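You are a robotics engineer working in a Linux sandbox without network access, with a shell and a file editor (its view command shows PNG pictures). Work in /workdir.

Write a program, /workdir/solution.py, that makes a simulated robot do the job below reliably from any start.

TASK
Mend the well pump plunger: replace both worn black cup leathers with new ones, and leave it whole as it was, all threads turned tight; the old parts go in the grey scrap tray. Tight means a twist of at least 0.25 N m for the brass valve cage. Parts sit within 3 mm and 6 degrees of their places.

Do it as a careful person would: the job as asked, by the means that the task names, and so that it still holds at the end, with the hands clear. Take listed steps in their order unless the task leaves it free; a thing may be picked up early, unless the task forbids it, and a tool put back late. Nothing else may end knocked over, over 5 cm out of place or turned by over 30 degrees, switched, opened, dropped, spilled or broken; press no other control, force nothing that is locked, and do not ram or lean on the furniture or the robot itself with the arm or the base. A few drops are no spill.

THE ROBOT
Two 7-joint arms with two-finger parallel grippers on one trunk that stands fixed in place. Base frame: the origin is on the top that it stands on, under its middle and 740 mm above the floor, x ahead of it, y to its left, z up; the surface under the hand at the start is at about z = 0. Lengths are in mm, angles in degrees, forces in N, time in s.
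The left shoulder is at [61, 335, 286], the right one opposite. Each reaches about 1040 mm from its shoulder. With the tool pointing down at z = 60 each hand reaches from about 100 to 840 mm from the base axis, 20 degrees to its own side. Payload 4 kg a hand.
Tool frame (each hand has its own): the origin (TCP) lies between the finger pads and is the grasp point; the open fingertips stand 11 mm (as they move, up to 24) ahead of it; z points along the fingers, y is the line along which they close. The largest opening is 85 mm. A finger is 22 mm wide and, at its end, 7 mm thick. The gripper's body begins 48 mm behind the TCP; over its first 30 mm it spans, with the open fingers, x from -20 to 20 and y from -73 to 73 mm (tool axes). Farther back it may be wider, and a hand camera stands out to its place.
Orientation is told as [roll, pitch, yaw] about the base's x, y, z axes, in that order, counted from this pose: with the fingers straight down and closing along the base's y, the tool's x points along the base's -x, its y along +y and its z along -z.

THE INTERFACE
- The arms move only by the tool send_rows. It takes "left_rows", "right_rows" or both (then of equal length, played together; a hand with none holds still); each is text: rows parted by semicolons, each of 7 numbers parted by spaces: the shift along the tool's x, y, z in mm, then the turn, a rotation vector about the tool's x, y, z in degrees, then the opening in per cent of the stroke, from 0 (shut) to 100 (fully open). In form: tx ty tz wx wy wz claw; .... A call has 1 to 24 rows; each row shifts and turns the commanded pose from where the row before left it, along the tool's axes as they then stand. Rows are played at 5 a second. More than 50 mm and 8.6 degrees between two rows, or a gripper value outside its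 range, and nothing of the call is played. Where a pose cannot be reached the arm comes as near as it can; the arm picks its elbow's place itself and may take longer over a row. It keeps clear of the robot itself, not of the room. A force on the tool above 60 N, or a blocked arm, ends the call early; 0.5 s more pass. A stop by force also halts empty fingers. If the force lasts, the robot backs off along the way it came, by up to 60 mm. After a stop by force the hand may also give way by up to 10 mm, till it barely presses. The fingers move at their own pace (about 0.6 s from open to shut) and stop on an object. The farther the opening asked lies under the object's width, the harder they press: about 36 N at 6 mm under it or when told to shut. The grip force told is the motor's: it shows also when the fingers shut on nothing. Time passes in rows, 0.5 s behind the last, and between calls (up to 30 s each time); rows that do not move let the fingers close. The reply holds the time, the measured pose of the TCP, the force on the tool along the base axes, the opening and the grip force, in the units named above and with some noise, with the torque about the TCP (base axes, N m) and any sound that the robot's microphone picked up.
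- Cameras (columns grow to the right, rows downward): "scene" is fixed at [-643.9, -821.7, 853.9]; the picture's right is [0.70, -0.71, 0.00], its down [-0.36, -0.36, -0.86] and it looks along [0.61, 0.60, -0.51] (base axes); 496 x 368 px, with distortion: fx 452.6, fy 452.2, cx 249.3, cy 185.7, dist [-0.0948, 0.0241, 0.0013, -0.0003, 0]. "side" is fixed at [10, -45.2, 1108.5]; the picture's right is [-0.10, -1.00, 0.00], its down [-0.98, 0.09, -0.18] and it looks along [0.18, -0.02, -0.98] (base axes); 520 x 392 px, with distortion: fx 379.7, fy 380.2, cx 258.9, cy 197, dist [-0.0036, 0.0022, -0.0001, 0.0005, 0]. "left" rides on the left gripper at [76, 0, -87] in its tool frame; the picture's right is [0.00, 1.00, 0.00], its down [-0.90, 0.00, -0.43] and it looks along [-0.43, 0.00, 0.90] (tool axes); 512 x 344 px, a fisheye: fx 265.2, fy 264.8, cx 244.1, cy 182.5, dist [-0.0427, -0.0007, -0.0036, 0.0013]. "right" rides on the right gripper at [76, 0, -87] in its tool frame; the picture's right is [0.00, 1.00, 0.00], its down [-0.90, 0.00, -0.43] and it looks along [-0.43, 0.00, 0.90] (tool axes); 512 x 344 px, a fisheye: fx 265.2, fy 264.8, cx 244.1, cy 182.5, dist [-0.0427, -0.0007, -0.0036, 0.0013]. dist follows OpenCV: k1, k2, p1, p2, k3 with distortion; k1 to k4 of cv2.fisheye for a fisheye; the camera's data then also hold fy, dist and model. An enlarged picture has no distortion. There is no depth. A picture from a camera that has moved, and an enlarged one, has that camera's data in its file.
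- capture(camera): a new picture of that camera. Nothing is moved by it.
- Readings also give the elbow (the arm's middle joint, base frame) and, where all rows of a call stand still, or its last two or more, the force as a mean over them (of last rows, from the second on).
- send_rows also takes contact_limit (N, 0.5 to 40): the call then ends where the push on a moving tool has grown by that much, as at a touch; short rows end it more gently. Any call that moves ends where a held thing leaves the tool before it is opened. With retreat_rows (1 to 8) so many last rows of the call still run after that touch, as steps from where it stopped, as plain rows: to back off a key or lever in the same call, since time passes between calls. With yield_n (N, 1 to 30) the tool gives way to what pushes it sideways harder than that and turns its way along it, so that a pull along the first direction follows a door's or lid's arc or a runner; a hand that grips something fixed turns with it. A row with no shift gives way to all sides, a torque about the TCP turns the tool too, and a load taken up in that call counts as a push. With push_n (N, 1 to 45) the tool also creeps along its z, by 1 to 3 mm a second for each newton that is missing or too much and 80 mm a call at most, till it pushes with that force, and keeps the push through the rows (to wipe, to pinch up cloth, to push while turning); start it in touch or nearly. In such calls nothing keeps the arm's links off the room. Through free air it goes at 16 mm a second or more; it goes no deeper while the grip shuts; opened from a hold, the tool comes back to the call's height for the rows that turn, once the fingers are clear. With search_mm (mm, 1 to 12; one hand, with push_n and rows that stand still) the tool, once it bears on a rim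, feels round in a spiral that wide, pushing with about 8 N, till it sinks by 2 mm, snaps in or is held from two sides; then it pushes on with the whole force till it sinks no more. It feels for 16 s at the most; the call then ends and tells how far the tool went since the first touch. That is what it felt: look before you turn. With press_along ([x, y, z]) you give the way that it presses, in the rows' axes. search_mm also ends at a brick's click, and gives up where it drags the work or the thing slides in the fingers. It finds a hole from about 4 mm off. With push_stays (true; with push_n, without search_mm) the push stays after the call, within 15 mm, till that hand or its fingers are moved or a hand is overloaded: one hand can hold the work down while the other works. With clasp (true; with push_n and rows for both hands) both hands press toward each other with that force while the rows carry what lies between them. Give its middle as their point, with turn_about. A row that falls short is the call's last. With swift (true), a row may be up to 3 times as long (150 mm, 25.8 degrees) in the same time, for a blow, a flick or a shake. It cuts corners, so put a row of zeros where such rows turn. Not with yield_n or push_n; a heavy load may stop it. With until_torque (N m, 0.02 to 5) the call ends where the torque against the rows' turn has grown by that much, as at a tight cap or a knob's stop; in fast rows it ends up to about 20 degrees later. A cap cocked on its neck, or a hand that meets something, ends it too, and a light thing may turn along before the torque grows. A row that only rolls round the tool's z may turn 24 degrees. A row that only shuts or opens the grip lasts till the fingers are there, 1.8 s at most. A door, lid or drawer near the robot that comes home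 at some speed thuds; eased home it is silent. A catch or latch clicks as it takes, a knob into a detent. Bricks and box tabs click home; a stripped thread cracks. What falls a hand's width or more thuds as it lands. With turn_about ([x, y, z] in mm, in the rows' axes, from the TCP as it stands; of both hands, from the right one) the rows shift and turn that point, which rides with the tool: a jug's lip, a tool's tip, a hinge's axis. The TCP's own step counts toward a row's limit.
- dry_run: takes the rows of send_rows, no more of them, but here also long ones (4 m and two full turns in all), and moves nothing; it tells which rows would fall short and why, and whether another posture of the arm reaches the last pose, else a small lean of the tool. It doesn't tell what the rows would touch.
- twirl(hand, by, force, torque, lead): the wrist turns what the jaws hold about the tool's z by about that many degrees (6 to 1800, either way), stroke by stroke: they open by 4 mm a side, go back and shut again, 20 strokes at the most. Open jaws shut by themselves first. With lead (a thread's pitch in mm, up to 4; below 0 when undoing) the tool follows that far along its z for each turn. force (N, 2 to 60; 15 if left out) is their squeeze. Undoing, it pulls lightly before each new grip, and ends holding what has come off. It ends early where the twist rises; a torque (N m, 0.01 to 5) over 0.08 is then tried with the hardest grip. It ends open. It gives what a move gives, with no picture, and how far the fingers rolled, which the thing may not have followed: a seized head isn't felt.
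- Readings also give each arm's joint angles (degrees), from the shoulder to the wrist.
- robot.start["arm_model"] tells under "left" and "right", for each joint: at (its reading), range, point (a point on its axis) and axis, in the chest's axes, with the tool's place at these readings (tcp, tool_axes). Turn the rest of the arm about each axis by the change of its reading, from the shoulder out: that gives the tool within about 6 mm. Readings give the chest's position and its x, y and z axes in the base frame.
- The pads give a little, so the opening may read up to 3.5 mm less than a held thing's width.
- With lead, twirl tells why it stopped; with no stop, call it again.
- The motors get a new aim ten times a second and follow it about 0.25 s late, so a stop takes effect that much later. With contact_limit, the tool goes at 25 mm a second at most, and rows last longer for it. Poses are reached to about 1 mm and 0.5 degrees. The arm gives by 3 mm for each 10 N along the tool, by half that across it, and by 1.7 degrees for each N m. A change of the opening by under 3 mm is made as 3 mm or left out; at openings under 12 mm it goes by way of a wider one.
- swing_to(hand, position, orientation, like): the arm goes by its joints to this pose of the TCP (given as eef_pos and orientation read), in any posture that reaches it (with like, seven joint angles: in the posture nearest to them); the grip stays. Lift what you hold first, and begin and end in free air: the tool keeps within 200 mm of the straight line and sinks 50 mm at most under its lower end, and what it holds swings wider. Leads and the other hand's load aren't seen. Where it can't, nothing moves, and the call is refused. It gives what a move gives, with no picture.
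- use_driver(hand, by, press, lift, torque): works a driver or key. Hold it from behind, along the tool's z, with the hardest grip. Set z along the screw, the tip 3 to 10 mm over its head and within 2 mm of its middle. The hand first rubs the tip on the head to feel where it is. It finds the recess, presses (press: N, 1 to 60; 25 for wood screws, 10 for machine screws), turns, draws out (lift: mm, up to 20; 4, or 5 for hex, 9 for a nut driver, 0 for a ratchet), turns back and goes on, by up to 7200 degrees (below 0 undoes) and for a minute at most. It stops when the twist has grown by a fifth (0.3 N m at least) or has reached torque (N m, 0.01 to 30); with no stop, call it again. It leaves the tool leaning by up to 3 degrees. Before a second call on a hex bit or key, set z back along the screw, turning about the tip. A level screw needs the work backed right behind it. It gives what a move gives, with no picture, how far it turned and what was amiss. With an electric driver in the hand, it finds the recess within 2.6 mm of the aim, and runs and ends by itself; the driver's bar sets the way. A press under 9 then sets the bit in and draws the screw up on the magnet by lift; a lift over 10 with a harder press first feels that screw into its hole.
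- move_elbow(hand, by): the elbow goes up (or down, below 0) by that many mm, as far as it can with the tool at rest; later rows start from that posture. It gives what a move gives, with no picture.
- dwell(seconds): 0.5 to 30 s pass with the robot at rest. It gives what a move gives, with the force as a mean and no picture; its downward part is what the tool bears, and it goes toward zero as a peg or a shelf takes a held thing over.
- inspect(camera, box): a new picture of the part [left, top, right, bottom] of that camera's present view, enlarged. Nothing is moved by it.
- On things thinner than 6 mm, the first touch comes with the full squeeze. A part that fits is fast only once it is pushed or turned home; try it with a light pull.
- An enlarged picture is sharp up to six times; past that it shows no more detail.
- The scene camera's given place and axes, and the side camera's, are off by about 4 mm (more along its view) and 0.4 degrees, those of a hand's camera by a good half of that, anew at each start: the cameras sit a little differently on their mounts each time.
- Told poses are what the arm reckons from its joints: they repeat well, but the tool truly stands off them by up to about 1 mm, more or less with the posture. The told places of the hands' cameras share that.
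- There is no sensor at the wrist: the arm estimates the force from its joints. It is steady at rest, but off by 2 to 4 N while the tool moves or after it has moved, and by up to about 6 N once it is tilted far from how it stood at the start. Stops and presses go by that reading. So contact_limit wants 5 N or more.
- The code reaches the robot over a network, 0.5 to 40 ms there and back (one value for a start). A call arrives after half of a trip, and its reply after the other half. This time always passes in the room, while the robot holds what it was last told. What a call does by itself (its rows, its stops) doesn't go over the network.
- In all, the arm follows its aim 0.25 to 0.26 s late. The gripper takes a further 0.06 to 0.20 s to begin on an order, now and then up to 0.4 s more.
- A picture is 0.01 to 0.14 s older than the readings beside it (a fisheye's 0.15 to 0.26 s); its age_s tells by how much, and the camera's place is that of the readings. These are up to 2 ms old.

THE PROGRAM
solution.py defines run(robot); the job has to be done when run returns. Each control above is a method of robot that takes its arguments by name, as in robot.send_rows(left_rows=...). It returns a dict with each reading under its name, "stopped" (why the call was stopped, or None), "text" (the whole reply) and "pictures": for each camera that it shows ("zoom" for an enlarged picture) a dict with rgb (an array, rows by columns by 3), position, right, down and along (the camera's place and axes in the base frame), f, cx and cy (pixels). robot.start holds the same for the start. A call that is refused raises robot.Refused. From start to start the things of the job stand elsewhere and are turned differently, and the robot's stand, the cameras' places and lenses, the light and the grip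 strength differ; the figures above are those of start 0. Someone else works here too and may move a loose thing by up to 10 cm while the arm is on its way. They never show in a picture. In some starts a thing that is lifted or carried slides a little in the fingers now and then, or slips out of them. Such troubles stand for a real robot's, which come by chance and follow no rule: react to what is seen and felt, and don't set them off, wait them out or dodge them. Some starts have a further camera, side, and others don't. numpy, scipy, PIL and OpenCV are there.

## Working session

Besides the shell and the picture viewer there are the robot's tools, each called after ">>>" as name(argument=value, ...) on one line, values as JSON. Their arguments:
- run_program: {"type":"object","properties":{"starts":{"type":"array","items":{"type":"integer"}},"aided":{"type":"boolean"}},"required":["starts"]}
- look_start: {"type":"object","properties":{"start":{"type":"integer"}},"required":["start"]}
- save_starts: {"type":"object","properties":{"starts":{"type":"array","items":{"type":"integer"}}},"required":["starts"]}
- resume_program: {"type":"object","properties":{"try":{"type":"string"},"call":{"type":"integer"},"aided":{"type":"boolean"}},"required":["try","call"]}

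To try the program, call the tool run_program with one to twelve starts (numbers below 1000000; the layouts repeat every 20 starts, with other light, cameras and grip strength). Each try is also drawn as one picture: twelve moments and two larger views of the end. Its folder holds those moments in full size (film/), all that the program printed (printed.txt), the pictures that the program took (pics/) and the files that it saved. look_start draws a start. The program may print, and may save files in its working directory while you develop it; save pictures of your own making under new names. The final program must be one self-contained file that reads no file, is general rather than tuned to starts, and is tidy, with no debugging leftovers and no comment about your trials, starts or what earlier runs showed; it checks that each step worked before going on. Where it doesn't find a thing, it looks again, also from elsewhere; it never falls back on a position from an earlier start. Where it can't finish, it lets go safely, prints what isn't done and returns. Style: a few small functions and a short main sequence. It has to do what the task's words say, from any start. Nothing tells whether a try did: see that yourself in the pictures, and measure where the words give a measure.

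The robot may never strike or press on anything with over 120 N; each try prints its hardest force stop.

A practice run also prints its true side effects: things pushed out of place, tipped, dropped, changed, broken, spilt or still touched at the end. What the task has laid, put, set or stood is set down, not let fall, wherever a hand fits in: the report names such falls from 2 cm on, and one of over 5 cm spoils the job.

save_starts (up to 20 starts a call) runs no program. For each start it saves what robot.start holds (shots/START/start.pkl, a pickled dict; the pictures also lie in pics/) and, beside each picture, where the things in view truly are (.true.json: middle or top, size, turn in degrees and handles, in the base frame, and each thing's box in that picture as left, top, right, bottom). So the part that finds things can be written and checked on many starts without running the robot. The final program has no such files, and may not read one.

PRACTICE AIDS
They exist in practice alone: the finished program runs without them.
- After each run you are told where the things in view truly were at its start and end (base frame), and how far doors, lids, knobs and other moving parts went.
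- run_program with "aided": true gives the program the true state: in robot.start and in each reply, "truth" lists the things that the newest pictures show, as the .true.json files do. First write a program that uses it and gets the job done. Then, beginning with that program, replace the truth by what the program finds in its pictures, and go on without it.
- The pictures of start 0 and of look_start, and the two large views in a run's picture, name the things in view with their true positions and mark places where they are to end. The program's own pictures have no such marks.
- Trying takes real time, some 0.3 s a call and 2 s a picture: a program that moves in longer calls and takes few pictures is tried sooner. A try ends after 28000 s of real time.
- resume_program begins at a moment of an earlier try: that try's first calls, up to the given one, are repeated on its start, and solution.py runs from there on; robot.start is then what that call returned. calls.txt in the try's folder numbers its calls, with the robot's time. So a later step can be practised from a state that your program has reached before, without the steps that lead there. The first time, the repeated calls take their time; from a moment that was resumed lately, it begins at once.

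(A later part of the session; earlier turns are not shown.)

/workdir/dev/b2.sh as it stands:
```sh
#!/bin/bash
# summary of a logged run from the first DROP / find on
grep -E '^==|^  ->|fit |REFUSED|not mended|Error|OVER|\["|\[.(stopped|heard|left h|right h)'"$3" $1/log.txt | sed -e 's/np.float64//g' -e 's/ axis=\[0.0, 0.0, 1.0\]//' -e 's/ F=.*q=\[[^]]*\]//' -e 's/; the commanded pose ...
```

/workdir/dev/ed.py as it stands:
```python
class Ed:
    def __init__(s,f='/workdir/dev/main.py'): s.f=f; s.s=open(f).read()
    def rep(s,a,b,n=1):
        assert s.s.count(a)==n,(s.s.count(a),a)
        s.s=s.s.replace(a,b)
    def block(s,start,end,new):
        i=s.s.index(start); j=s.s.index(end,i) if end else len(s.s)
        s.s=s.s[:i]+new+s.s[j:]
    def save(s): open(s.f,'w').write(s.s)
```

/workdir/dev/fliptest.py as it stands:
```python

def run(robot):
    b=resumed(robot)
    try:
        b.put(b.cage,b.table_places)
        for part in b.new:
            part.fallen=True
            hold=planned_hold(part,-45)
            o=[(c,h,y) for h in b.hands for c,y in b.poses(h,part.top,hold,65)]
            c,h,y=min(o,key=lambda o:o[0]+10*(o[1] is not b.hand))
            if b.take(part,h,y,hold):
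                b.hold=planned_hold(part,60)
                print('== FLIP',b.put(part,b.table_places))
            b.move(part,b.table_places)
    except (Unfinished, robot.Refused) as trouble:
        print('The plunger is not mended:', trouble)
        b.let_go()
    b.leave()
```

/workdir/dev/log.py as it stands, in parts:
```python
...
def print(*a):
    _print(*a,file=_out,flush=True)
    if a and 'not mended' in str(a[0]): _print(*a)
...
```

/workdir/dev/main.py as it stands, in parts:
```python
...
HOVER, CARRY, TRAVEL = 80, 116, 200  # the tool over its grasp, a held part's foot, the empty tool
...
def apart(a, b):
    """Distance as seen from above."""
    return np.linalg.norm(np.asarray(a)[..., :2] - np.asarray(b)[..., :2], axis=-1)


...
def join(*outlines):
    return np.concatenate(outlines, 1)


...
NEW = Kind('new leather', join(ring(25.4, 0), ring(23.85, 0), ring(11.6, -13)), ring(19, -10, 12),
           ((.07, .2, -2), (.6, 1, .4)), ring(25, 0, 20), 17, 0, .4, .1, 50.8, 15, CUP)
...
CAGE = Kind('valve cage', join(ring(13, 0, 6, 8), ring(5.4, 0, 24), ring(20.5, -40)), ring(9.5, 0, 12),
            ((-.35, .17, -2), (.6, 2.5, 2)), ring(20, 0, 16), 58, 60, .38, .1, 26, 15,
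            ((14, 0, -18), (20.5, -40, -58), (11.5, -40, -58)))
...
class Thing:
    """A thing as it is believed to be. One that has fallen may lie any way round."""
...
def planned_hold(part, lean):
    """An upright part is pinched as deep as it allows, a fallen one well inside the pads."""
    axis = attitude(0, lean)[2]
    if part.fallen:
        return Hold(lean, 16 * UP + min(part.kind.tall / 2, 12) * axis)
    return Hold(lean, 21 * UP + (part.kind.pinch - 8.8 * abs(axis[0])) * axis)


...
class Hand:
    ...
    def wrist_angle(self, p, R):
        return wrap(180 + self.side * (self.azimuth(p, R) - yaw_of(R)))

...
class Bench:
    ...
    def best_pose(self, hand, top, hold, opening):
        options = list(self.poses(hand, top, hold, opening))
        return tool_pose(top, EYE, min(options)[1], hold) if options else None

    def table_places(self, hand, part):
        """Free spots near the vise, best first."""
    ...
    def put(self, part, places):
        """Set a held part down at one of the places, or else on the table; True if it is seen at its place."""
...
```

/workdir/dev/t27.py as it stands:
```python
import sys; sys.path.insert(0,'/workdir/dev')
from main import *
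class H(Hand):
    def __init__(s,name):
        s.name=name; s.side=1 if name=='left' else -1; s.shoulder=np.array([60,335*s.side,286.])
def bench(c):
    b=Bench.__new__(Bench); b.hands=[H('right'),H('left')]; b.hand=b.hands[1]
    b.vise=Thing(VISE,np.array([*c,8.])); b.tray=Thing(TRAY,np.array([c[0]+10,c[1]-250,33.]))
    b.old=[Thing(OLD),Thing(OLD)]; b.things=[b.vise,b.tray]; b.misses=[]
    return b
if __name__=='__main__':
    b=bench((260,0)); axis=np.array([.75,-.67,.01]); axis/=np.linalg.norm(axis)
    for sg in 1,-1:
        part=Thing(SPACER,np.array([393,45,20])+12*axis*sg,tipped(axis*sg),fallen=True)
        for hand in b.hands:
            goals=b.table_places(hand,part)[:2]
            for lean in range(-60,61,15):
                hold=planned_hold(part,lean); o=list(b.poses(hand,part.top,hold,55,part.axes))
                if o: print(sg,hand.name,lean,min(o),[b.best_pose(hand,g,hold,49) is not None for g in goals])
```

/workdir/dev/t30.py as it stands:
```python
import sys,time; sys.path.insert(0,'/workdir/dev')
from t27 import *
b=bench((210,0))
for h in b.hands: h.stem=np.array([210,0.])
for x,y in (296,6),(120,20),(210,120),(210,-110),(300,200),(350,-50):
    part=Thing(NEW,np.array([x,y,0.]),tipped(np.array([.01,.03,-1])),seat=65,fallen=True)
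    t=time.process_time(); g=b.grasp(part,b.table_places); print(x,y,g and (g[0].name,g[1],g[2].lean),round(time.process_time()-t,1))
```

>>> resume_program(try="013_start53", call=135, aided=true)

```text
start 53: the program ran to its end; ended at 234 s after 36 calls; force stops 0; side effects: none; picture: runs/041_start53/film.png
truly, at the start (base frame, mm): new tan cup leather middle [310.0, 138.0, 9.0], turned -146.0 degrees; bronze spacer middle [260.0, 0.0, 64.0], turned -90.0 degrees; new tan cup leather middle [169.0, 246.0, 9.0], turned 72.0 degrees; brass valve cage middle [260.0, 0.0, 109.0], turned -90.0 degrees; worn black cup leather middle [260.0, 0.0, 57.0], turned -90.0 degrees; worn black cup leather middle [260.0, 0.0, 84.0], turned -90.0 degrees; well scrap top [270.0, -250.0, 4.0], turned -90.0 degrees; pump plunger leaflet middle [515.0, -117.0, 133.0], turned -85.0 degrees; pump cylinder middle [660.0, 450.0, 135.0], turned -90.0 degrees; grey scrap tray middle [270.0, -250.0, 17.0], turned -90.0 degrees
truly, at the end (base frame, mm): new tan cup leather middle [310.0, 138.0, 9.0], turned -147.0 degrees; bronze spacer middle [260.0, 0.0, 64.0], turned -90.0 degrees; new tan cup leather middle [169.0, 246.0, 9.0], turned 72.0 degrees; brass valve cage middle [320.0, 224.0, 29.0], turned -150.0 degrees; worn black cup leather middle [260.0, 0.0, 57.0], turned -90.0 degrees; worn black cup leather middle [260.0, 0.0, 85.0], turned -90.0 degrees; well scrap top [270.0, -250.0, 4.0], turned -90.0 degrees
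The plunger is not mended: no place took the new leather
```

```bash
cd /workdir && cat > dev/e16.py <<'EOF'
from ed import Ed
e=Ed()
e.rep('''        return (over < 32 and 255 + 5 * over < spans.min() and spans.max() < 715
                and -110 + 2 * over < self.wrist_angle(p, R) < 135 - over)
''','''        return (over < 32 and 255 + 3 * over < spans.min() and spans.max() < 715
                and -110 < self.wrist_angle(p, R) < 135)
''')
e.rep('''        return columns if near is None else columns[abs(apart(columns, near) - 165) < 137]
''','''        return columns if near is None else columns[(28 < apart(columns, near)) & (apart(columns, near) < 400)]
''')
e.save()
EOF
cd dev && python e16.py && cd .. && python dev/t30.py && cat > dev/t31.py <<'EOF'
import sys,time; sys.path.insert(0,'/workdir/dev')
from t27 import *
for c in (160,50),(210,0),(260,0),(310,100),(310,-100),(210,-50):
  b=bench(c)
  for K in NEW,CAGE:
    part=Thing(K,np.zeros(3),fallen=True)
    for h in b.hands:
        P=b.table_places(h,part)
        print(c,K.name,h.name,[p[:2].astype(int).tolist() for p in P],{lean:''.join('.+'[b.best_pose(h,g,planned_hold(part,lean),K.width+8) is not None] for g in P) for lean in (-60,-45,45,60)})
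EOF
python dev/t31.py
```

```text
296 6 ('left', 45, 135) 0.4
120 20 ('left', 300, 135) 0.4
210 120 ('right', 240, 135) 0.5
210 -110 ('left', 45, 135) 0.4
300 200 ('right', 135, 135) 0.4
350 -50 ('left', 120, 135) 0.4
(160, 50) new leather right [[250, -55], [160, 185], [55, 140]] {-60: '...', -45: '+++', 45: '.++', 60: '.++'}
(160, 50) new leather left [[250, -55], [25, -145], [250, 50]] {-60: '...', -45: '+++', 45: '++.', 60: '.+.'}
(160, 50) valve cage right [[250, -55], [160, 185], [55, 140]] {-60: '+++', -45: '+++', 45: '.++', 60: '.++'}
(160, 50) valve cage left [[250, -55], [25, -145], [250, 50]] {-60: '+++', -45: '+++', 45: '++.', 60: '.+.'}
(210, 0) new leather right [[270, 135], [300, -105], [210, 135]] {-60: '...', -45: '+++', 45: '+++', 60: '+.+'}
(210, 0) new leather left [[270, 135], [300, -105], [90, -135]] {-60: '...', -45: '+++', 45: '.++', 60: '.++'}
(210, 0) valve cage right [[255, 135], [300, -105], [195, 135]] {-60: '+++', -45: '+++', 45: '+.+', 60: '+.+'}
(210, 0) valve cage left [[255, 135], [300, -105], [300, 180]] {-60: '+++', -45: '+++', 45: '+++', 60: '.+.'}
(260, 0) new leather right [[275, 135], [335, 135], [320, 195]] {-60: '...', -45: '+++', 45: '+++', 60: '+++'}
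(260, 0) new leather left [[275, 135], [335, 135], [320, 195]] {-60: '...', -45: '+++', 45: '+++', 60: '.++'}
(260, 0) valve cage right [[260, 135], [320, 135], [305, 195]] {-60: '+++', -45: '+++', 45: '+++', 60: '+++'}
(260, 0) valve cage left [[260, 135], [320, 135], [305, 195]] {-60: '+++', -45: '+++', 45: '+++', 60: '+++'}
(310, 100) new leather right [[190, 70], [205, 10], [340, 235]] {-60: '...', -45: '+++', 45: '+++', 60: '+++'}
(310, 100) new leather left [[190, 70], [205, 10], [340, 235]] {-60: '...', -45: '+++', 45: '+++', 60: '..+'}
(310, 100) valve cage right [[190, 85], [325, 235], [205, 10]] {-60: '+++', -45: '+++', 45: '+++', 60: '+++'}
(310, 100) valve cage left [[190, 85], [325, 235], [205, 10]] {-60: '+++', -45: '+++', 45: '+++', 60: '.+.'}
(310, -100) new leather right [[190, -70], [310, 35], [205, -10]] {-60: '...', -45: '+++', 45: '+++', 60: '.+.'}
(310, -100) new leather left [[190, -70], [310, 35], [205, -10]] {-60: '...', -45: '+++', 45: '+++', 60: '+++'}
(310, -100) valve cage right [[190, -85], [310, 35], [205, -10]] {-60: '+++', -45: '+++', 45: '+++', 60: '.+.'}
(310, -100) valve cage left [[190, -85], [310, 35], [205, -10]] {-60: '+++', -45: '+++', 45: '+++', 60: '+++'}
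(210, -50) new leather right [[210, 85], [270, 85], [285, 145]] {-60: '...', -45: '+++', 45: '+++', 60: '+++'}
(210, -50) new leather left [[210, 85], [270, 85], [285, 145]] {-60: '...', -45: '+++', 45: '+..', 60: '...'}
(210, -50) valve cage right [[210, 85], [270, 85], [270, 145]] {-60: '+++', -45: '+++', 45: '+++', 60: '+++'}
(210, -50) valve cage left [[210, 85], [270, 85], [270, 145]] {-60: '+++', -45: '+++', 45: '+++', 60: '...'}
```

```bash
cd /workdir && cat dev/main.py dev/resumed.py dev/fliptest.py dev/log.py > solution.py; python -c "import solution"
```

```text
(no output)
```

>>> resume_program(try="013_start53", call=135, aided=true)

```text
start 53: the program ran to its end; ended at 374 s after 121 calls; force stops 0; side effects: none; picture: runs/042_start53/film.png
truly, at the start (base frame, mm): new tan cup leather middle [310.0, 138.0, 9.0], turned -146.0 degrees; bronze spacer middle [260.0, 0.0, 64.0], turned -90.0 degrees; new tan cup leather middle [169.0, 246.0, 9.0], turned 72.0 degrees; brass valve cage middle [260.0, 0.0, 109.0], turned -90.0 degrees; worn black cup leather middle [260.0, 0.0, 57.0], turned -90.0 degrees; worn black cup leather middle [260.0, 0.0, 84.0], turned -90.0 degrees; well scrap top [270.0, -250.0, 4.0], turned -90.0 degrees; pump plunger leaflet middle [515.0, -117.0, 133.0], turned -85.0 degrees; pump cylinder middle [660.0, 450.0, 135.0], turned -90.0 degrees; grey scrap tray middle [270.0, -250.0, 17.0], turned -90.0 degrees
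truly, at the end (base frame, mm): new tan cup leather middle [274.0, 135.0, 9.0], turned 45.0 degrees; bronze spacer middle [260.0, -1.0, 64.0], turned -91.0 degrees; new tan cup leather middle [335.0, 102.0, 9.0], turned 18.0 degrees; brass valve cage middle [321.0, 225.0, 29.0], turned -150.0 degrees; worn black cup leather middle [260.0, -1.0, 57.0], turned -91.0 degrees; worn black cup leather middle [260.0, 0.0, 85.0], turned -107.0 degrees; well scrap top [270.0, -250.0, 4.0], turned -90.0 degrees
```

```bash
cd /workdir; dev/b2.sh runs/042_start53 170 '|TRUTH (new|worn)' | awk '/^ fit [^F]/ {if (match($0,/score=[0-9.]+/) && substr($0,RSTART+6,4)+0<0.36) next} {print}' | tail -110
```

```text
 TRUTH new tan cup leather [([310.0, 138.0, 9.0], -146.0, 0), ([169.0, 246.0, 9.0], 72.0, 0)]
 TRUTH worn black cup leather [([260.0, 0.0, 57.0], -90.0, 0), ([260.0, 0.0, 85.0], -90.0, 0)]
 fit valve cage from [319.1, 224.9, 183.1] -> [319.0, 226.0, 173.3] yaw=120.4 axis=[-0.0, 0.0, 1.0] score=0.70
 -> look_in_hand ((-0.3), [-0.97, -0.44, 7.81])
 10 l go<lower<set_down            t=191.7 p=[320.5, 224.4, 65.1] o=[0.0, -0.3, 119.9] ["stopped in row 3: touch
 -> set_down True
 fit valve cage from [320.4, 225.5, 58.0] -> [320.8, 224.8, 58.0] yaw=120.2 score=0.87
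 -> put True
 fit FALLEN new leather from [308.2, 134.3, 8.5] -> [310.5, 137.4, 10.4] axis=[0.01, 0.02, 1.0] score=0.84
 TRUTH new tan cup leather [([311.0, 139.0, 9.0], -148.0, 0)]
 TRUTH new tan cup leather [([310.0, 139.0, 121.0], -148.0, 1)]
 -> take True
 TRUTH new tan cup leather [([353.0, -105.0, 124.0], -94.0, 105)]
 TRUTH new tan cup leather [([354.0, -105.0, 53.0], -94.0, 105)]
 TRUTH new tan cup leather [([353.0, -105.0, 39.0], -94.0, 104)]
 TRUTH new tan cup leather [([353.0, -105.0, 27.0], -94.0, 105)]
 29 l go<lower<set_down            t=226.3 p=[335.7, -105.1, 35.1] o=[-0.6, 60.4, 179.6] ["stopped in row 2: touch
 -> set_down True
 TRUTH new tan cup leather [([392.0, -107.0, 9.0], -82.0, 0)]
 -> put False
== FLIP False
== move new leather
== find new leather
 fit new leather from [392.5, -107.5, 17.0] -> [392.5, -108.1, 17.0] yaw=-0.0 score=0.67
 fit new leather from [320.0, 210.0, 17.0] -> [320.6, 210.6, 17.0] yaw=-0.0 score=0.44
 fit new leather from [392.5, -108.1, 17.0] -> [391.7, -107.0, 17.0] yaw=-0.0 score=0.96
 -> find found
 -> grasp ('left', 0, 0)
 fit new leather from [391.7, -107.0, 17.0] -> [392.1, -106.4, 17.0] yaw=-0.0 score=1.01
 fit new leather from [392.1, -106.4, 17.0] -> [392.7, -106.7, 17.0] yaw=-0.0 score=0.92
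 TRUTH new tan cup leather [([391.0, -106.0, 124.0], -82.0, 0)]
 -> take True
 TRUTH new tan cup leather [([275.0, 133.0, 124.0], 45.0, 0)]
 TRUTH new tan cup leather [([275.0, 133.0, 123.0], 45.0, 0)]
 fit new leather from [274.3, 134.1, 140.7] -> [275.1, 133.5, 132.0] yaw=120.3 axis=[-0.0, 0.0, 1.0] score=0.73
 -> look_in_hand ((-0.1), [0.94, -0.38, 6.75])
 TRUTH new tan cup leather [([274.0, 135.0, 54.0], 45.0, 0)]
 TRUTH new tan cup leather [([275.0, 135.0, 40.0], 45.0, 0)]
 TRUTH new tan cup leather [([275.0, 135.0, 26.0], 45.0, 0)]
 TRUTH new tan cup leather [([275.0, 135.0, 13.0], 45.0, 1)]
 58 l go<lower<set_down            t=263.2 p=[273.7, 136.3, 23.8] o=[0.1, 0.2, 119.9] ["stopped in row 3: touch
 TRUTH new tan cup leather [([274.0, 135.0, 9.0], 45.0, 0)]
 -> set_down True
 fit new leather from [274.5, 135.6, 17.0] -> [274.6, 135.5, 17.0] yaw=119.9 score=0.99
 -> put True
 -> move done
 fit FALLEN new leather from [167.8, 242.3, 8.5] -> [169.3, 244.5, 11.4] axis=[-0.0, 0.03, 1.0] score=0.89
 TRUTH new tan cup leather [([169.0, 246.0, 121.0], 72.0, 0)]
 -> take True
 TRUTH new tan cup leather [([353.0, -106.0, 123.0], 79.0, 92)]
 TRUTH worn black cup leather [([260.0, -1.0, 57.0], -91.0, 0), ([260.0, 0.0, 85.0], -107.0, 0)]
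 TRUTH new tan cup leather [([354.0, -104.0, 53.0], 77.0, 93)]
 TRUTH new tan cup leather [([353.0, -104.0, 39.0], 77.0, 93)]
 TRUTH new tan cup leather [([353.0, -105.0, 26.0], 77.0, 93)]
 77 l go<lower<set_down            t=293.1 p=[336.4, -105.2, 34.2] o=[-0.4, 60.1, 179.9] ["stopped in row 3: touch
 TRUTH new tan cup leather [([353.0, -105.0, 25.0], 84.0, 91)]
 -> set_down True
 TRUTH new tan cup leather [([354.0, -108.0, 24.0], 89.0, 90)]
 -> put False
== FLIP False
== move new leather
== find new leather
 fit new leather from [325.0, 212.5, 17.0] -> [325.6, 210.6, 17.0] yaw=-0.0 score=0.43
 fit FALLEN new leather from [355.0, -107.8, 22.0] -> [348.7, -108.7, 28.0] axis=[1.0, -0.01, -0.04] score=0.71
 -> find found
 -> grasp ('right', 150, 105)
 fit FALLEN new leather from [348.7, -108.7, 28.0] -> [349.8, -107.1, 29.2] axis=[0.84, -0.16, -0.52] score=0.81
 -> take False
 -> grasp ('right', 165, 135)
 fit FALLEN new leather from [349.8, -107.1, 29.2] -> [350.6, -107.8, 28.2] axis=[0.82, -0.12, -0.56] score=0.83
 TRUTH new tan cup leather [([354.0, -108.0, 24.0], 91.0, 90)]
 TRUTH new tan cup leather [([354.0, -108.0, 134.0], 91.0, 90)]
 -> take True
 TRUTH new tan cup leather [([356.0, 104.0, 123.0], 23.0, 140)]
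 TRUTH new tan cup leather [([355.0, 104.0, 53.0], 23.0, 140)]
 TRUTH new tan cup leather [([355.0, 104.0, 39.0], 23.0, 139)]
 TRUTH new tan cup leather [([356.0, 103.0, 25.0], 23.0, 139)]
 114 r go<lower<set_down            t=358.8 p=[336.6, 109.2, 31.0] o=[-0.4, 60.4, 164.5] ["stopped in row 4: touch
 TRUTH new tan cup leather [([355.0, 104.0, 23.0], 23.0, 141)]
 -> set_down True
 TRUTH new tan cup leather [([335.0, 102.0, 9.0], 18.0, 180)]
 fit new leather from [350.0, 105.6, 17.0] -> [334.9, 103.0, 17.0] yaw=164.8 score=0.44
 -> put True
 -> move done
```

```bash
cd /workdir && cat > dev/e17.py <<'EOF'
from ed import Ed
e=Ed()
e.rep('''                self.misses = []
                if self.put(part, goals) and goals == places:
                    return
''','''                if self.put(part, goals) and goals == places:
                    return
                self.misses, part.lost = [], True
''')
e.rep('''            high = p[2] + CARRY + part.kind.tall - top[2]
''','''            high = p[2] + CARRY + part.kind.tall - top[2] + (50 if part.fallen else 0)
''')
e.save()
EOF
cd dev && python e17.py && cd .. && awk 'length>120{print FNR": "$0}' dev/main.py; wc -l dev/main.py; sed -n '/^class Bench/,/def grip_cage/p' dev/main.py
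```

```text
105:               ((.15, .2, -1.6), (.6, .7, .4)), ring(20, 0, 16), 24, 0, .38, .1, 40.7, 8, ((20.4, 0, -24), (12.5, 0, -24)))
402:         like = [-self.side * self.azimuth(p, R), lift, 0, elbow, 0, min(115, 180 - lift - elbow), self.wrist_angle(p, R)]
405:                                       orientation=Rotation.from_matrix(R @ DOWN).as_euler('xyz', degrees=True).tolist()))
877 dev/main.py
class Bench:
    """What is known of the things on the table, and the steps that move them. One hand works at a time."""

    def __init__(self, robot):
        self.hands, self.hand = [Hand(robot, 'right'), Hand(robot, 'left')], None
        self.vise, self.tray = Thing(VISE), Thing(TRAY)
        self.cage, self.spacer = Thing(CAGE, seat=CAGE_LOOSE), Thing(SPACER, seat=SPACER_TOP)
        self.old = [Thing(OLD, seat=UPPER_CUP), Thing(OLD, seat=LOWER_CUP)]
        self.new = [Thing(NEW, seat=LOWER_CUP), Thing(NEW, seat=UPPER_CUP)]
        self.things = [self.vise, self.tray, self.cage, self.spacer, *self.old, *self.new]
        self.held, self.hold, self.misses = None, None, []

    def use(self, hand):
        if hand is not self.hand:
            self.leave()
            self.hand = hand
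            hand.swing(*hand.lookout())

    def leave(self):
        if self.hand:
            self.hand.withdraw()
            self.hand.park()
        self.hand = None

    def travel(self, hand, p, R):
        """Bring a hand to a pose over the top of all things; where it falls short, it draws back."""
        self.use(hand)
        hand.rise(TRAVEL)
        if hand.go(np.array([*p[:2], max(p[2], TRAVEL)]), R) and (p[2] >= TRAVEL or hand.go(p, R)):
            return True
        hand.withdraw()
        return False

    def on_stem(self, top):
        return not self.vise.lost and apart(top, self.vise.top) < 15 and top[2] > LOWER_CUP - 10

    def in_tray(self, tops):
        return (abs((tops - self.tray.top) @ self.tray.axes)[..., :2] < (60, 85)).all(-1)

    def look(self, thing, reach=12):
        """Measure a thing anew where it is believed to be; False if it isn't there."""
        kind, hand, shifts = thing.kind, self.hand, (reach, reach, 0)
        if thing.fallen:
            thing.score, seen = hand.zoom(thing.middle(), 50).fit_fallen(thing)
        else:
            if kind.width and self.on_stem(thing.top):
                thing.top, shifts = np.array([*hand.stem, thing.top[2]]), (1, 1, 3 if kind is OLD else 9)
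            picture = hand.zoom(thing.middle(), np.linalg.norm(kind.edges[0], axis=1).max() + reach + 5)
            thing.score, seen = picture.fit(thing, shifts, (0, 0, 30 if kind.period else 0), max(1.5, reach / 20))
        thing.lost = thing.score < kind.least
        if not thing.lost:
            thing.top, thing.axes = seen.top, seen.axes
        return not thing.lost

    def hover(self, place, z):
        """Bring the working hand over a place to look at it; False if it can't get there."""
        pose = self.best_pose(self.hand, np.array([*place[:2], z]), Hold(0, np.zeros(3)), 85)
        return pose and self.travel(self.hand, *pose)

    def lookouts(self, thing):
        """Take a hand from one view to the next: over the thing's last place, then all over the table."""
        hands = [self.hand] if self.hand.holds() else sorted(self.hands, key=lambda hand: hand is not self.hand)
        for hand in hands:
            hand.claw = hand.claw if hand.holds() else 85
        if thing.top is not None and self.hover(thing.top, 300):
            yield self.hand
        for y, lean in (90, 10), (280, 10), (-30, 35):
            for hand in hands:
                self.travel(hand, *hand.lookout(y, lean))
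                yield hand

    def sightings(self, thing):
        """Where a thing may be, each with a hand's camera on it.

        A part that was lost near the stem may have slid down it, or hang cocked on its end.
        """
        kind, mislaid = thing.kind, thing.seat and thing.top is not None
        near_stem = mislaid and apart(thing.top, self.vise.top) < 60
        taken = [t.top for t in self.things if t is not thing and not t.lost and t.kind.width and kind.width]
        if not self.vise.lost:
            taken.append(self.vise.top + LOWER_CUP * UP)
        for hand in self.lookouts(thing):
            picture, far = hand.view(), self.far_side()
            if near_stem and picture.coloured(kind.tints, kind.skin, np.array([(*hand.stem, thing.seat)])).all():
                yield Thing(kind, np.array([*hand.stem, thing.seat]), seat=thing.seat)
            yield from picture.guesses(kind, taken, far)
            if mislaid:
                yield from (guess for guess in picture.blotches(thing, taken, far) if self.hover(guess.top, 160))
        if near_stem and self.hover(self.vise.top, 230):
            yield Thing(kind, np.array([*self.hand.stem, PIN - 8 + kind.tall]), fallen=True)

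    def find(self, thing):
        """Search till a thing is seen clearly or on its seat, or else settle for its best likeness.

        The vise is told from its picture on the leaflet by the cage that stands over it.
        """
        best = Thing(thing.kind)
        for guess in self.sightings(thing):
            proof = Thing(CAGE, np.array([*guess.top[:2], CAGE_TIGHT])) if thing is self.vise else guess
            doubt = .1 if guess.fallen else 0
            if self.look(proof) and proof.score - doubt > best.score:
                best, best.score = guess, proof.score - doubt
            if best.score > proof.kind.least + .15 or best.seat:
                break
        if best.lost:
            raise Unfinished(f'the {thing.kind.name} was not found')
        thing.top, thing.axes, thing.fallen, thing.lost = best.top, best.axes, best.fallen, False

    def calibrate(self):
        """See the cage from three sides, which gives the stem's axis and the error of the camera's given place."""
        hand, rows, seen = self.hand, [], []
        above = np.array([*self.vise.top[:2], TRAVEL])
        for wrist_angle in -50, 130, 40, -5, 85:
            if not self.travel(hand, above, attitude(hand.yaw_for(above, wrist_angle))):
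                continue
            guess = Thing(CAGE, np.array([*above[:2], CAGE_TIGHT]))
            picture = hand.zoom(guess.top - 8 * UP, 36)
            score, cage = picture.fit(guess, (12, 12, 9), (0, 0, 30))
            if score > CAGE.least:
                rows.append(np.c_[EYE[:, :2], -hand.R])
                seen.append((cage.top, cage.top - picture.position))
            if len(seen) == 3:
                break
        else:
            raise Unfinished('the valve cage was not seen on the plunger')
        height = np.mean([top[2] for top, _ in seen])
        tops = [top + ray * (height - top[2]) / ray[2] - CAGE_TIGHT * UP for top, ray in seen]
        solved = np.linalg.lstsq(np.vstack(rows), np.concatenate(tops), rcond=None)[0]
        hand.stem, hand.mount_error = solved[:2], solved[2:]
        self.vise.top[:2] = hand.stem

    def survey(self):
        for hand in self.hands:
            hand.rise(380)
            hand.park()
        for hand, sought in zip(self.hands, ([self.vise, self.tray], self.new)):
            self.use(hand)
            for thing in sought:
                self.find(thing)
            self.use(hand)
            self.calibrate()
            for part in self.cage, self.spacer, *self.old:
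                part.top, part.lost = np.array([*hand.stem, CAGE_TIGHT if part is self.cage else part.seat]), False

    def far_side(self):
        return 0 if self.vise.lost else self.vise.top[0] + 150

    def obstacles(self, near=None):
        """Columns for the robot, the known things and the far side of the table, where the leaflet stands."""
        far = max(self.far_side(), 0 if near is None else near[0] + 45)
        slope = np.array([(far + z / 2.75, y, z + 20) for z in range(0, 260, 25) for y in range(-600, 601, 20)])
        columns = np.vstack([ROBOT, slope, *[t.top + t.kind.body[0] @ t.axes.T for t in self.things if not t.lost]])
        return columns if near is None else columns[(28 < apart(columns, near)) & (apart(columns, near) < 400)]

    def poses(self, hand, top, hold, opening, axes=EYE, yaws=range(0, 360, 15)):
        """Cost and yaw of each way for a hand to stand at a part's top, with the other arm parked upright."""
        columns = np.vstack([self.obstacles(top), ring(65, 750, 20)[0] + hand.shoulder * (1, -1, 0)])
        for yaw in yaws:
            p, R = tool_pose(top, axes, yaw, hold)
            if hand.reaches(p, R):
                gap = clearance(p, R, opening, columns)
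                if gap > -8:
                    yield 3 * max(5 - gap, 0) - min(gap, 25) + .04 * abs(hand.wrist_angle(p, R) - 40), yaw

    def best_pose(self, hand, top, hold, opening):
        options = list(self.poses(hand, top, hold, opening))
        return tool_pose(top, EYE, min(options)[1], hold) if options else None

    def table_places(self, hand, part):
        """Free spots near the vise, best first."""
        spots = grid((210, 255, 0), 15) + (*self.vise.top[:2], part.kind.tall)
        columns = self.obstacles()
        room = np.array([(apart(columns, spot) - .35 * np.minimum(columns[:, 2], 140)).min() for spot in spots])
        cost = .05 * apart(spots, self.vise.top) - np.minimum(room, 60) + 99 * (spots[:, 0] > self.vise.top[0] + 100)
        for other in self.hands:
            cost += (99 if other is hand else 10) * (abs(other.span(spots, DOWN) - 475) > 185)
        cost += 99 * self.in_tray(spots)
        places = []
        for _ in range(3):
            places.append(spots[cost.argmin()])
            cost += 99 * (apart(spots, places[-1]) < 60)
        return places

    def tray_places(self, hand, part):
        """Spots on the tray's floor, first those that the other worn leather leaves free."""
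        floor = np.array([*self.tray.top[:2], 4 + part.kind.tall])
        spots = [floor + self.tray.axes @ (x, y, 0) for x in (0, 15, -15) for y in (36, -36, 50, -50, 0)]
        others = [t.top for t in self.old if t is not part and not t.lost]
        return sorted(spots, key=lambda spot: any(apart(spot, other) < 62 for other in others))[:6]

    def stem_places(self, hand, part):
        """The seat on the stem, then points round it to try where a part catches on the stem's end."""
        shifts = [(0, 0), (0, 0)] + [turn('z', 137 * k)[:2, 0] * (.8 + .15 * k) for k in range(8)]
        return [np.array([*hand.stem + shift, part.seat]) for shift in shifts]

    def grasp(self, part, places):
        """The hand, yaw and hold with most room at the part, among those that can also set it down."""
        options, opening = [], part.kind.width + 14
        leans, yaws = (0, 15, -15, 30, -30), range(0, 360, part.kind.period or 15)
        if part.fallen:
            leans, yaws = range(-135, 136, 15), range(0, 360, 15)
        for hand in self.hands:
            goals = places(hand, part)[:2]
            for lean in leans:
                hold = planned_hold(part, lean)
                fits = any(self.best_pose(hand, goal, righted(part, hold), opening - 6) for goal in goals)
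                if part.fallen and not fits:
                    continue
                extra = .4 * abs(lean) + 4 * (hand is not self.hand) + 40 * (not fits)
                for cost, yaw in self.poses(hand, part.top, hold, opening, part.axes, yaws):
                    failed = sum(20 if abs(wrap(y - yaw)) < 40 else 5 for h, y in self.misses if h is hand)
                    options.append((cost + extra + failed, hand, yaw, hold))
        if options:
            return min(options, key=lambda option: option[0])[1:]

    def still_there(self, part):
        top, axis = part.top, part.axes[:, 2]
        return self.look(part) and apart(top, part.top) < 10 and axis @ part.axes[:, 2] > .95

    def take(self, part, hand, yaw, hold):
        """Look at a part on the way down to it, grip it and lift it; False if it has to be tried again."""
        p, R = tool_pose(part.top, part.axes, yaw, hold)
        self.hold, hand.claw, on_stem = hold, part.kind.width + 14, self.on_stem(part.top)
        there = self.travel(hand, p + HOVER * UP, R)
        if there and not self.still_there(part):
            return False
        if there and on_stem and part is self.cage and not part.fallen:
            self.unscrew()
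        elif there and hand.go(tool_pose(part.top, part.axes, yaw, hold)[0] + 28 * UP, R):
            if not (on_stem or part.fallen or self.still_there(part)):
                return False
            p, R = tool_pose(part.top, part.axes, yaw, hold)
            if hand.lower(p, R) or part.fallen and hand.p[2] < p[2] + 6:
                hand.grip(part.kind.width - 9)
        guard = dict(step=5, contact_limit=20) if on_stem else dict(step=20)
        gripped = hand.holds() and hand.opening < part.kind.width + 6
        if gripped and hand.rise(hand.p[2] + CARRY - part.top[2] + part.kind.tall, **guard):
            self.held, self.hold, part.lost = part, righted(part, hold), True
            return True
        part.lost = hand.claw < part.kind.width and not hand.holds()
        self.misses.append((hand, yaw))
        hand.grip(part.kind.width + 14)
        return False

    def held_pose(self, part):
        hand = self.hand
        part.top, part.axes = hand.p + hand.R @ self.hold.offset, hand.R @ attitude(0, self.hold.lean).T

    def look_in_hand(self, part):
        """Measure how far a held part has slid between the fingers and, unless it is too ragged to tell, tilted."""
        hand = self.hand
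        picture = hand.zoom(hand.p + hand.R @ self.hold.offset, 45)
        self.held_pose(part)
        part.top = part.top + 8 * UP
        score, seen = picture.fit(part, (9, 1.6, 18), (0, 0 if part.kind is OLD else 30, 0), 1, along=hand.R)
        if score > part.kind.least * .8:
            axis = hand.R.T @ seen.axes[:, 2]
            self.hold = Hold(np.degrees(np.arctan2(axis[0], -axis[2])), hand.R.T @ (seen.top - hand.p))

    def carry(self, part, top):
        """Bring a held part upright over a place; gives the tool's pose for setting it down there."""
        hand = self.hand
        pose = self.best_pose(hand, top, self.hold, part.kind.width + 8)
        if pose:
            p, R = pose
            high = p[2] + CARRY + part.kind.tall - top[2] + (50 if part.fallen else 0)
            if hand.rise(high) and hand.holds() and hand.go(np.array([*p[:2], high]), R, step=25):
                return pose
            if hand.holds():
                hand.withdraw()

    def set_down(self, part, top, yaw):
        """Lower a held part by feel; True if it came to rest at the place.

        Where it has slid up between the fingers, these may touch down just before it.
        """
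        hand = self.hand
        free, margin = (PIN + 4 + part.kind.tall - top[2], 3.5) if self.on_stem(top) else (45, 6.5)
        if part.fallen:
            margin = 24
        else:
            self.look_in_hand(part)
        p, R = tool_pose(top, EYE, yaw, self.hold)
        highest = max(p[2], tool_pose(top, EYE, yaw, planned_hold(part, self.hold.lean))[0][2]) + margin
        if hand.holds() and hand.go(p + free * UP, R, step=25):
            hand.lower(p - 10 * UP, R, force=6)
            if hand.holds() and hand.p[2] > highest and self.on_stem(top):
                hand.send([np.zeros(6)] * 3, push_n=10, search_mm=3, press_along=(-hand.R[2]).tolist())
        return hand.holds() and hand.p[2] < highest and apart(hand.p, p) < 7

    def put(self, part, places):
        """Set a held part down at one of the places, or else on the table; True if it is seen at its place."""
        hand, scrap = self.hand, places == self.tray_places
        if scrap and self.carry(part, places(hand, part)[0]):
            self.look(self.tray, reach=110)
            if self.tray.score < TRAY.least + .08:
                self.find(self.tray)
        wanted = places(hand, part)
        for tried, top in enumerate(wanted + self.table_places(hand, part)):
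            pose = hand.holds() and self.carry(part, top)
            down = pose and self.set_down(part, top, yaw_of(pose[1]))
            self.held_pose(part)
            if down:
                part.top, part.axes = np.array([*part.top[:2], top[2]]), turn('z', yaw_of(hand.R))
                part.fallen = part.fallen and part.kind is OLD
                hand.grip(part.kind.width + (8 if scrap else 14))
                hand.rise(hand.p[2] + HOVER)
                return self.look(part) and tried < len(wanted) and (scrap or abs(part.top[2] - top[2]) < 4.5)
            if not hand.holds():
                return False
        raise Unfinished(f'no place took the {part.kind.name}')

    def move(self, part, places):
        """Bring a part to one of the places, starting again whenever a step fails.

        One that has fallen, or defies the usual grips, is first stood on a free spot, unless it is scrap.
        """
        self.misses = []
        for _ in range(12):
            if part.lost:
                self.find(part)
            goals = self.table_places if part.fallen and part.kind is not OLD else places
            grasp = self.grasp(part, goals)
            if grasp and self.take(part, *grasp):
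                if self.put(part, goals) and goals == places:
                    return
                self.misses, part.lost = [], True
            elif (not grasp or len(self.misses) > 2) and not self.on_stem(part.top):
                part.fallen = True
        raise Unfinished(f'the {part.kind.name} did not get to its place')

    def grip_cage(self, angle):
```

```bash
cd /workdir; ls; wc -l dev/main.py dev/main_014.py; awk 'length>120{print FILENAME": "FNR": "length}' dev/main.py
```

```text
dev
last.sh
log.txt
mont.py
pics
runs
shots
solution.py
start0
summ.py
  877 dev/main.py
  742 dev/main_014.py
 1619 total
dev/main.py: 105: 122
dev/main.py: 402: 121
dev/main.py: 405: 121
```

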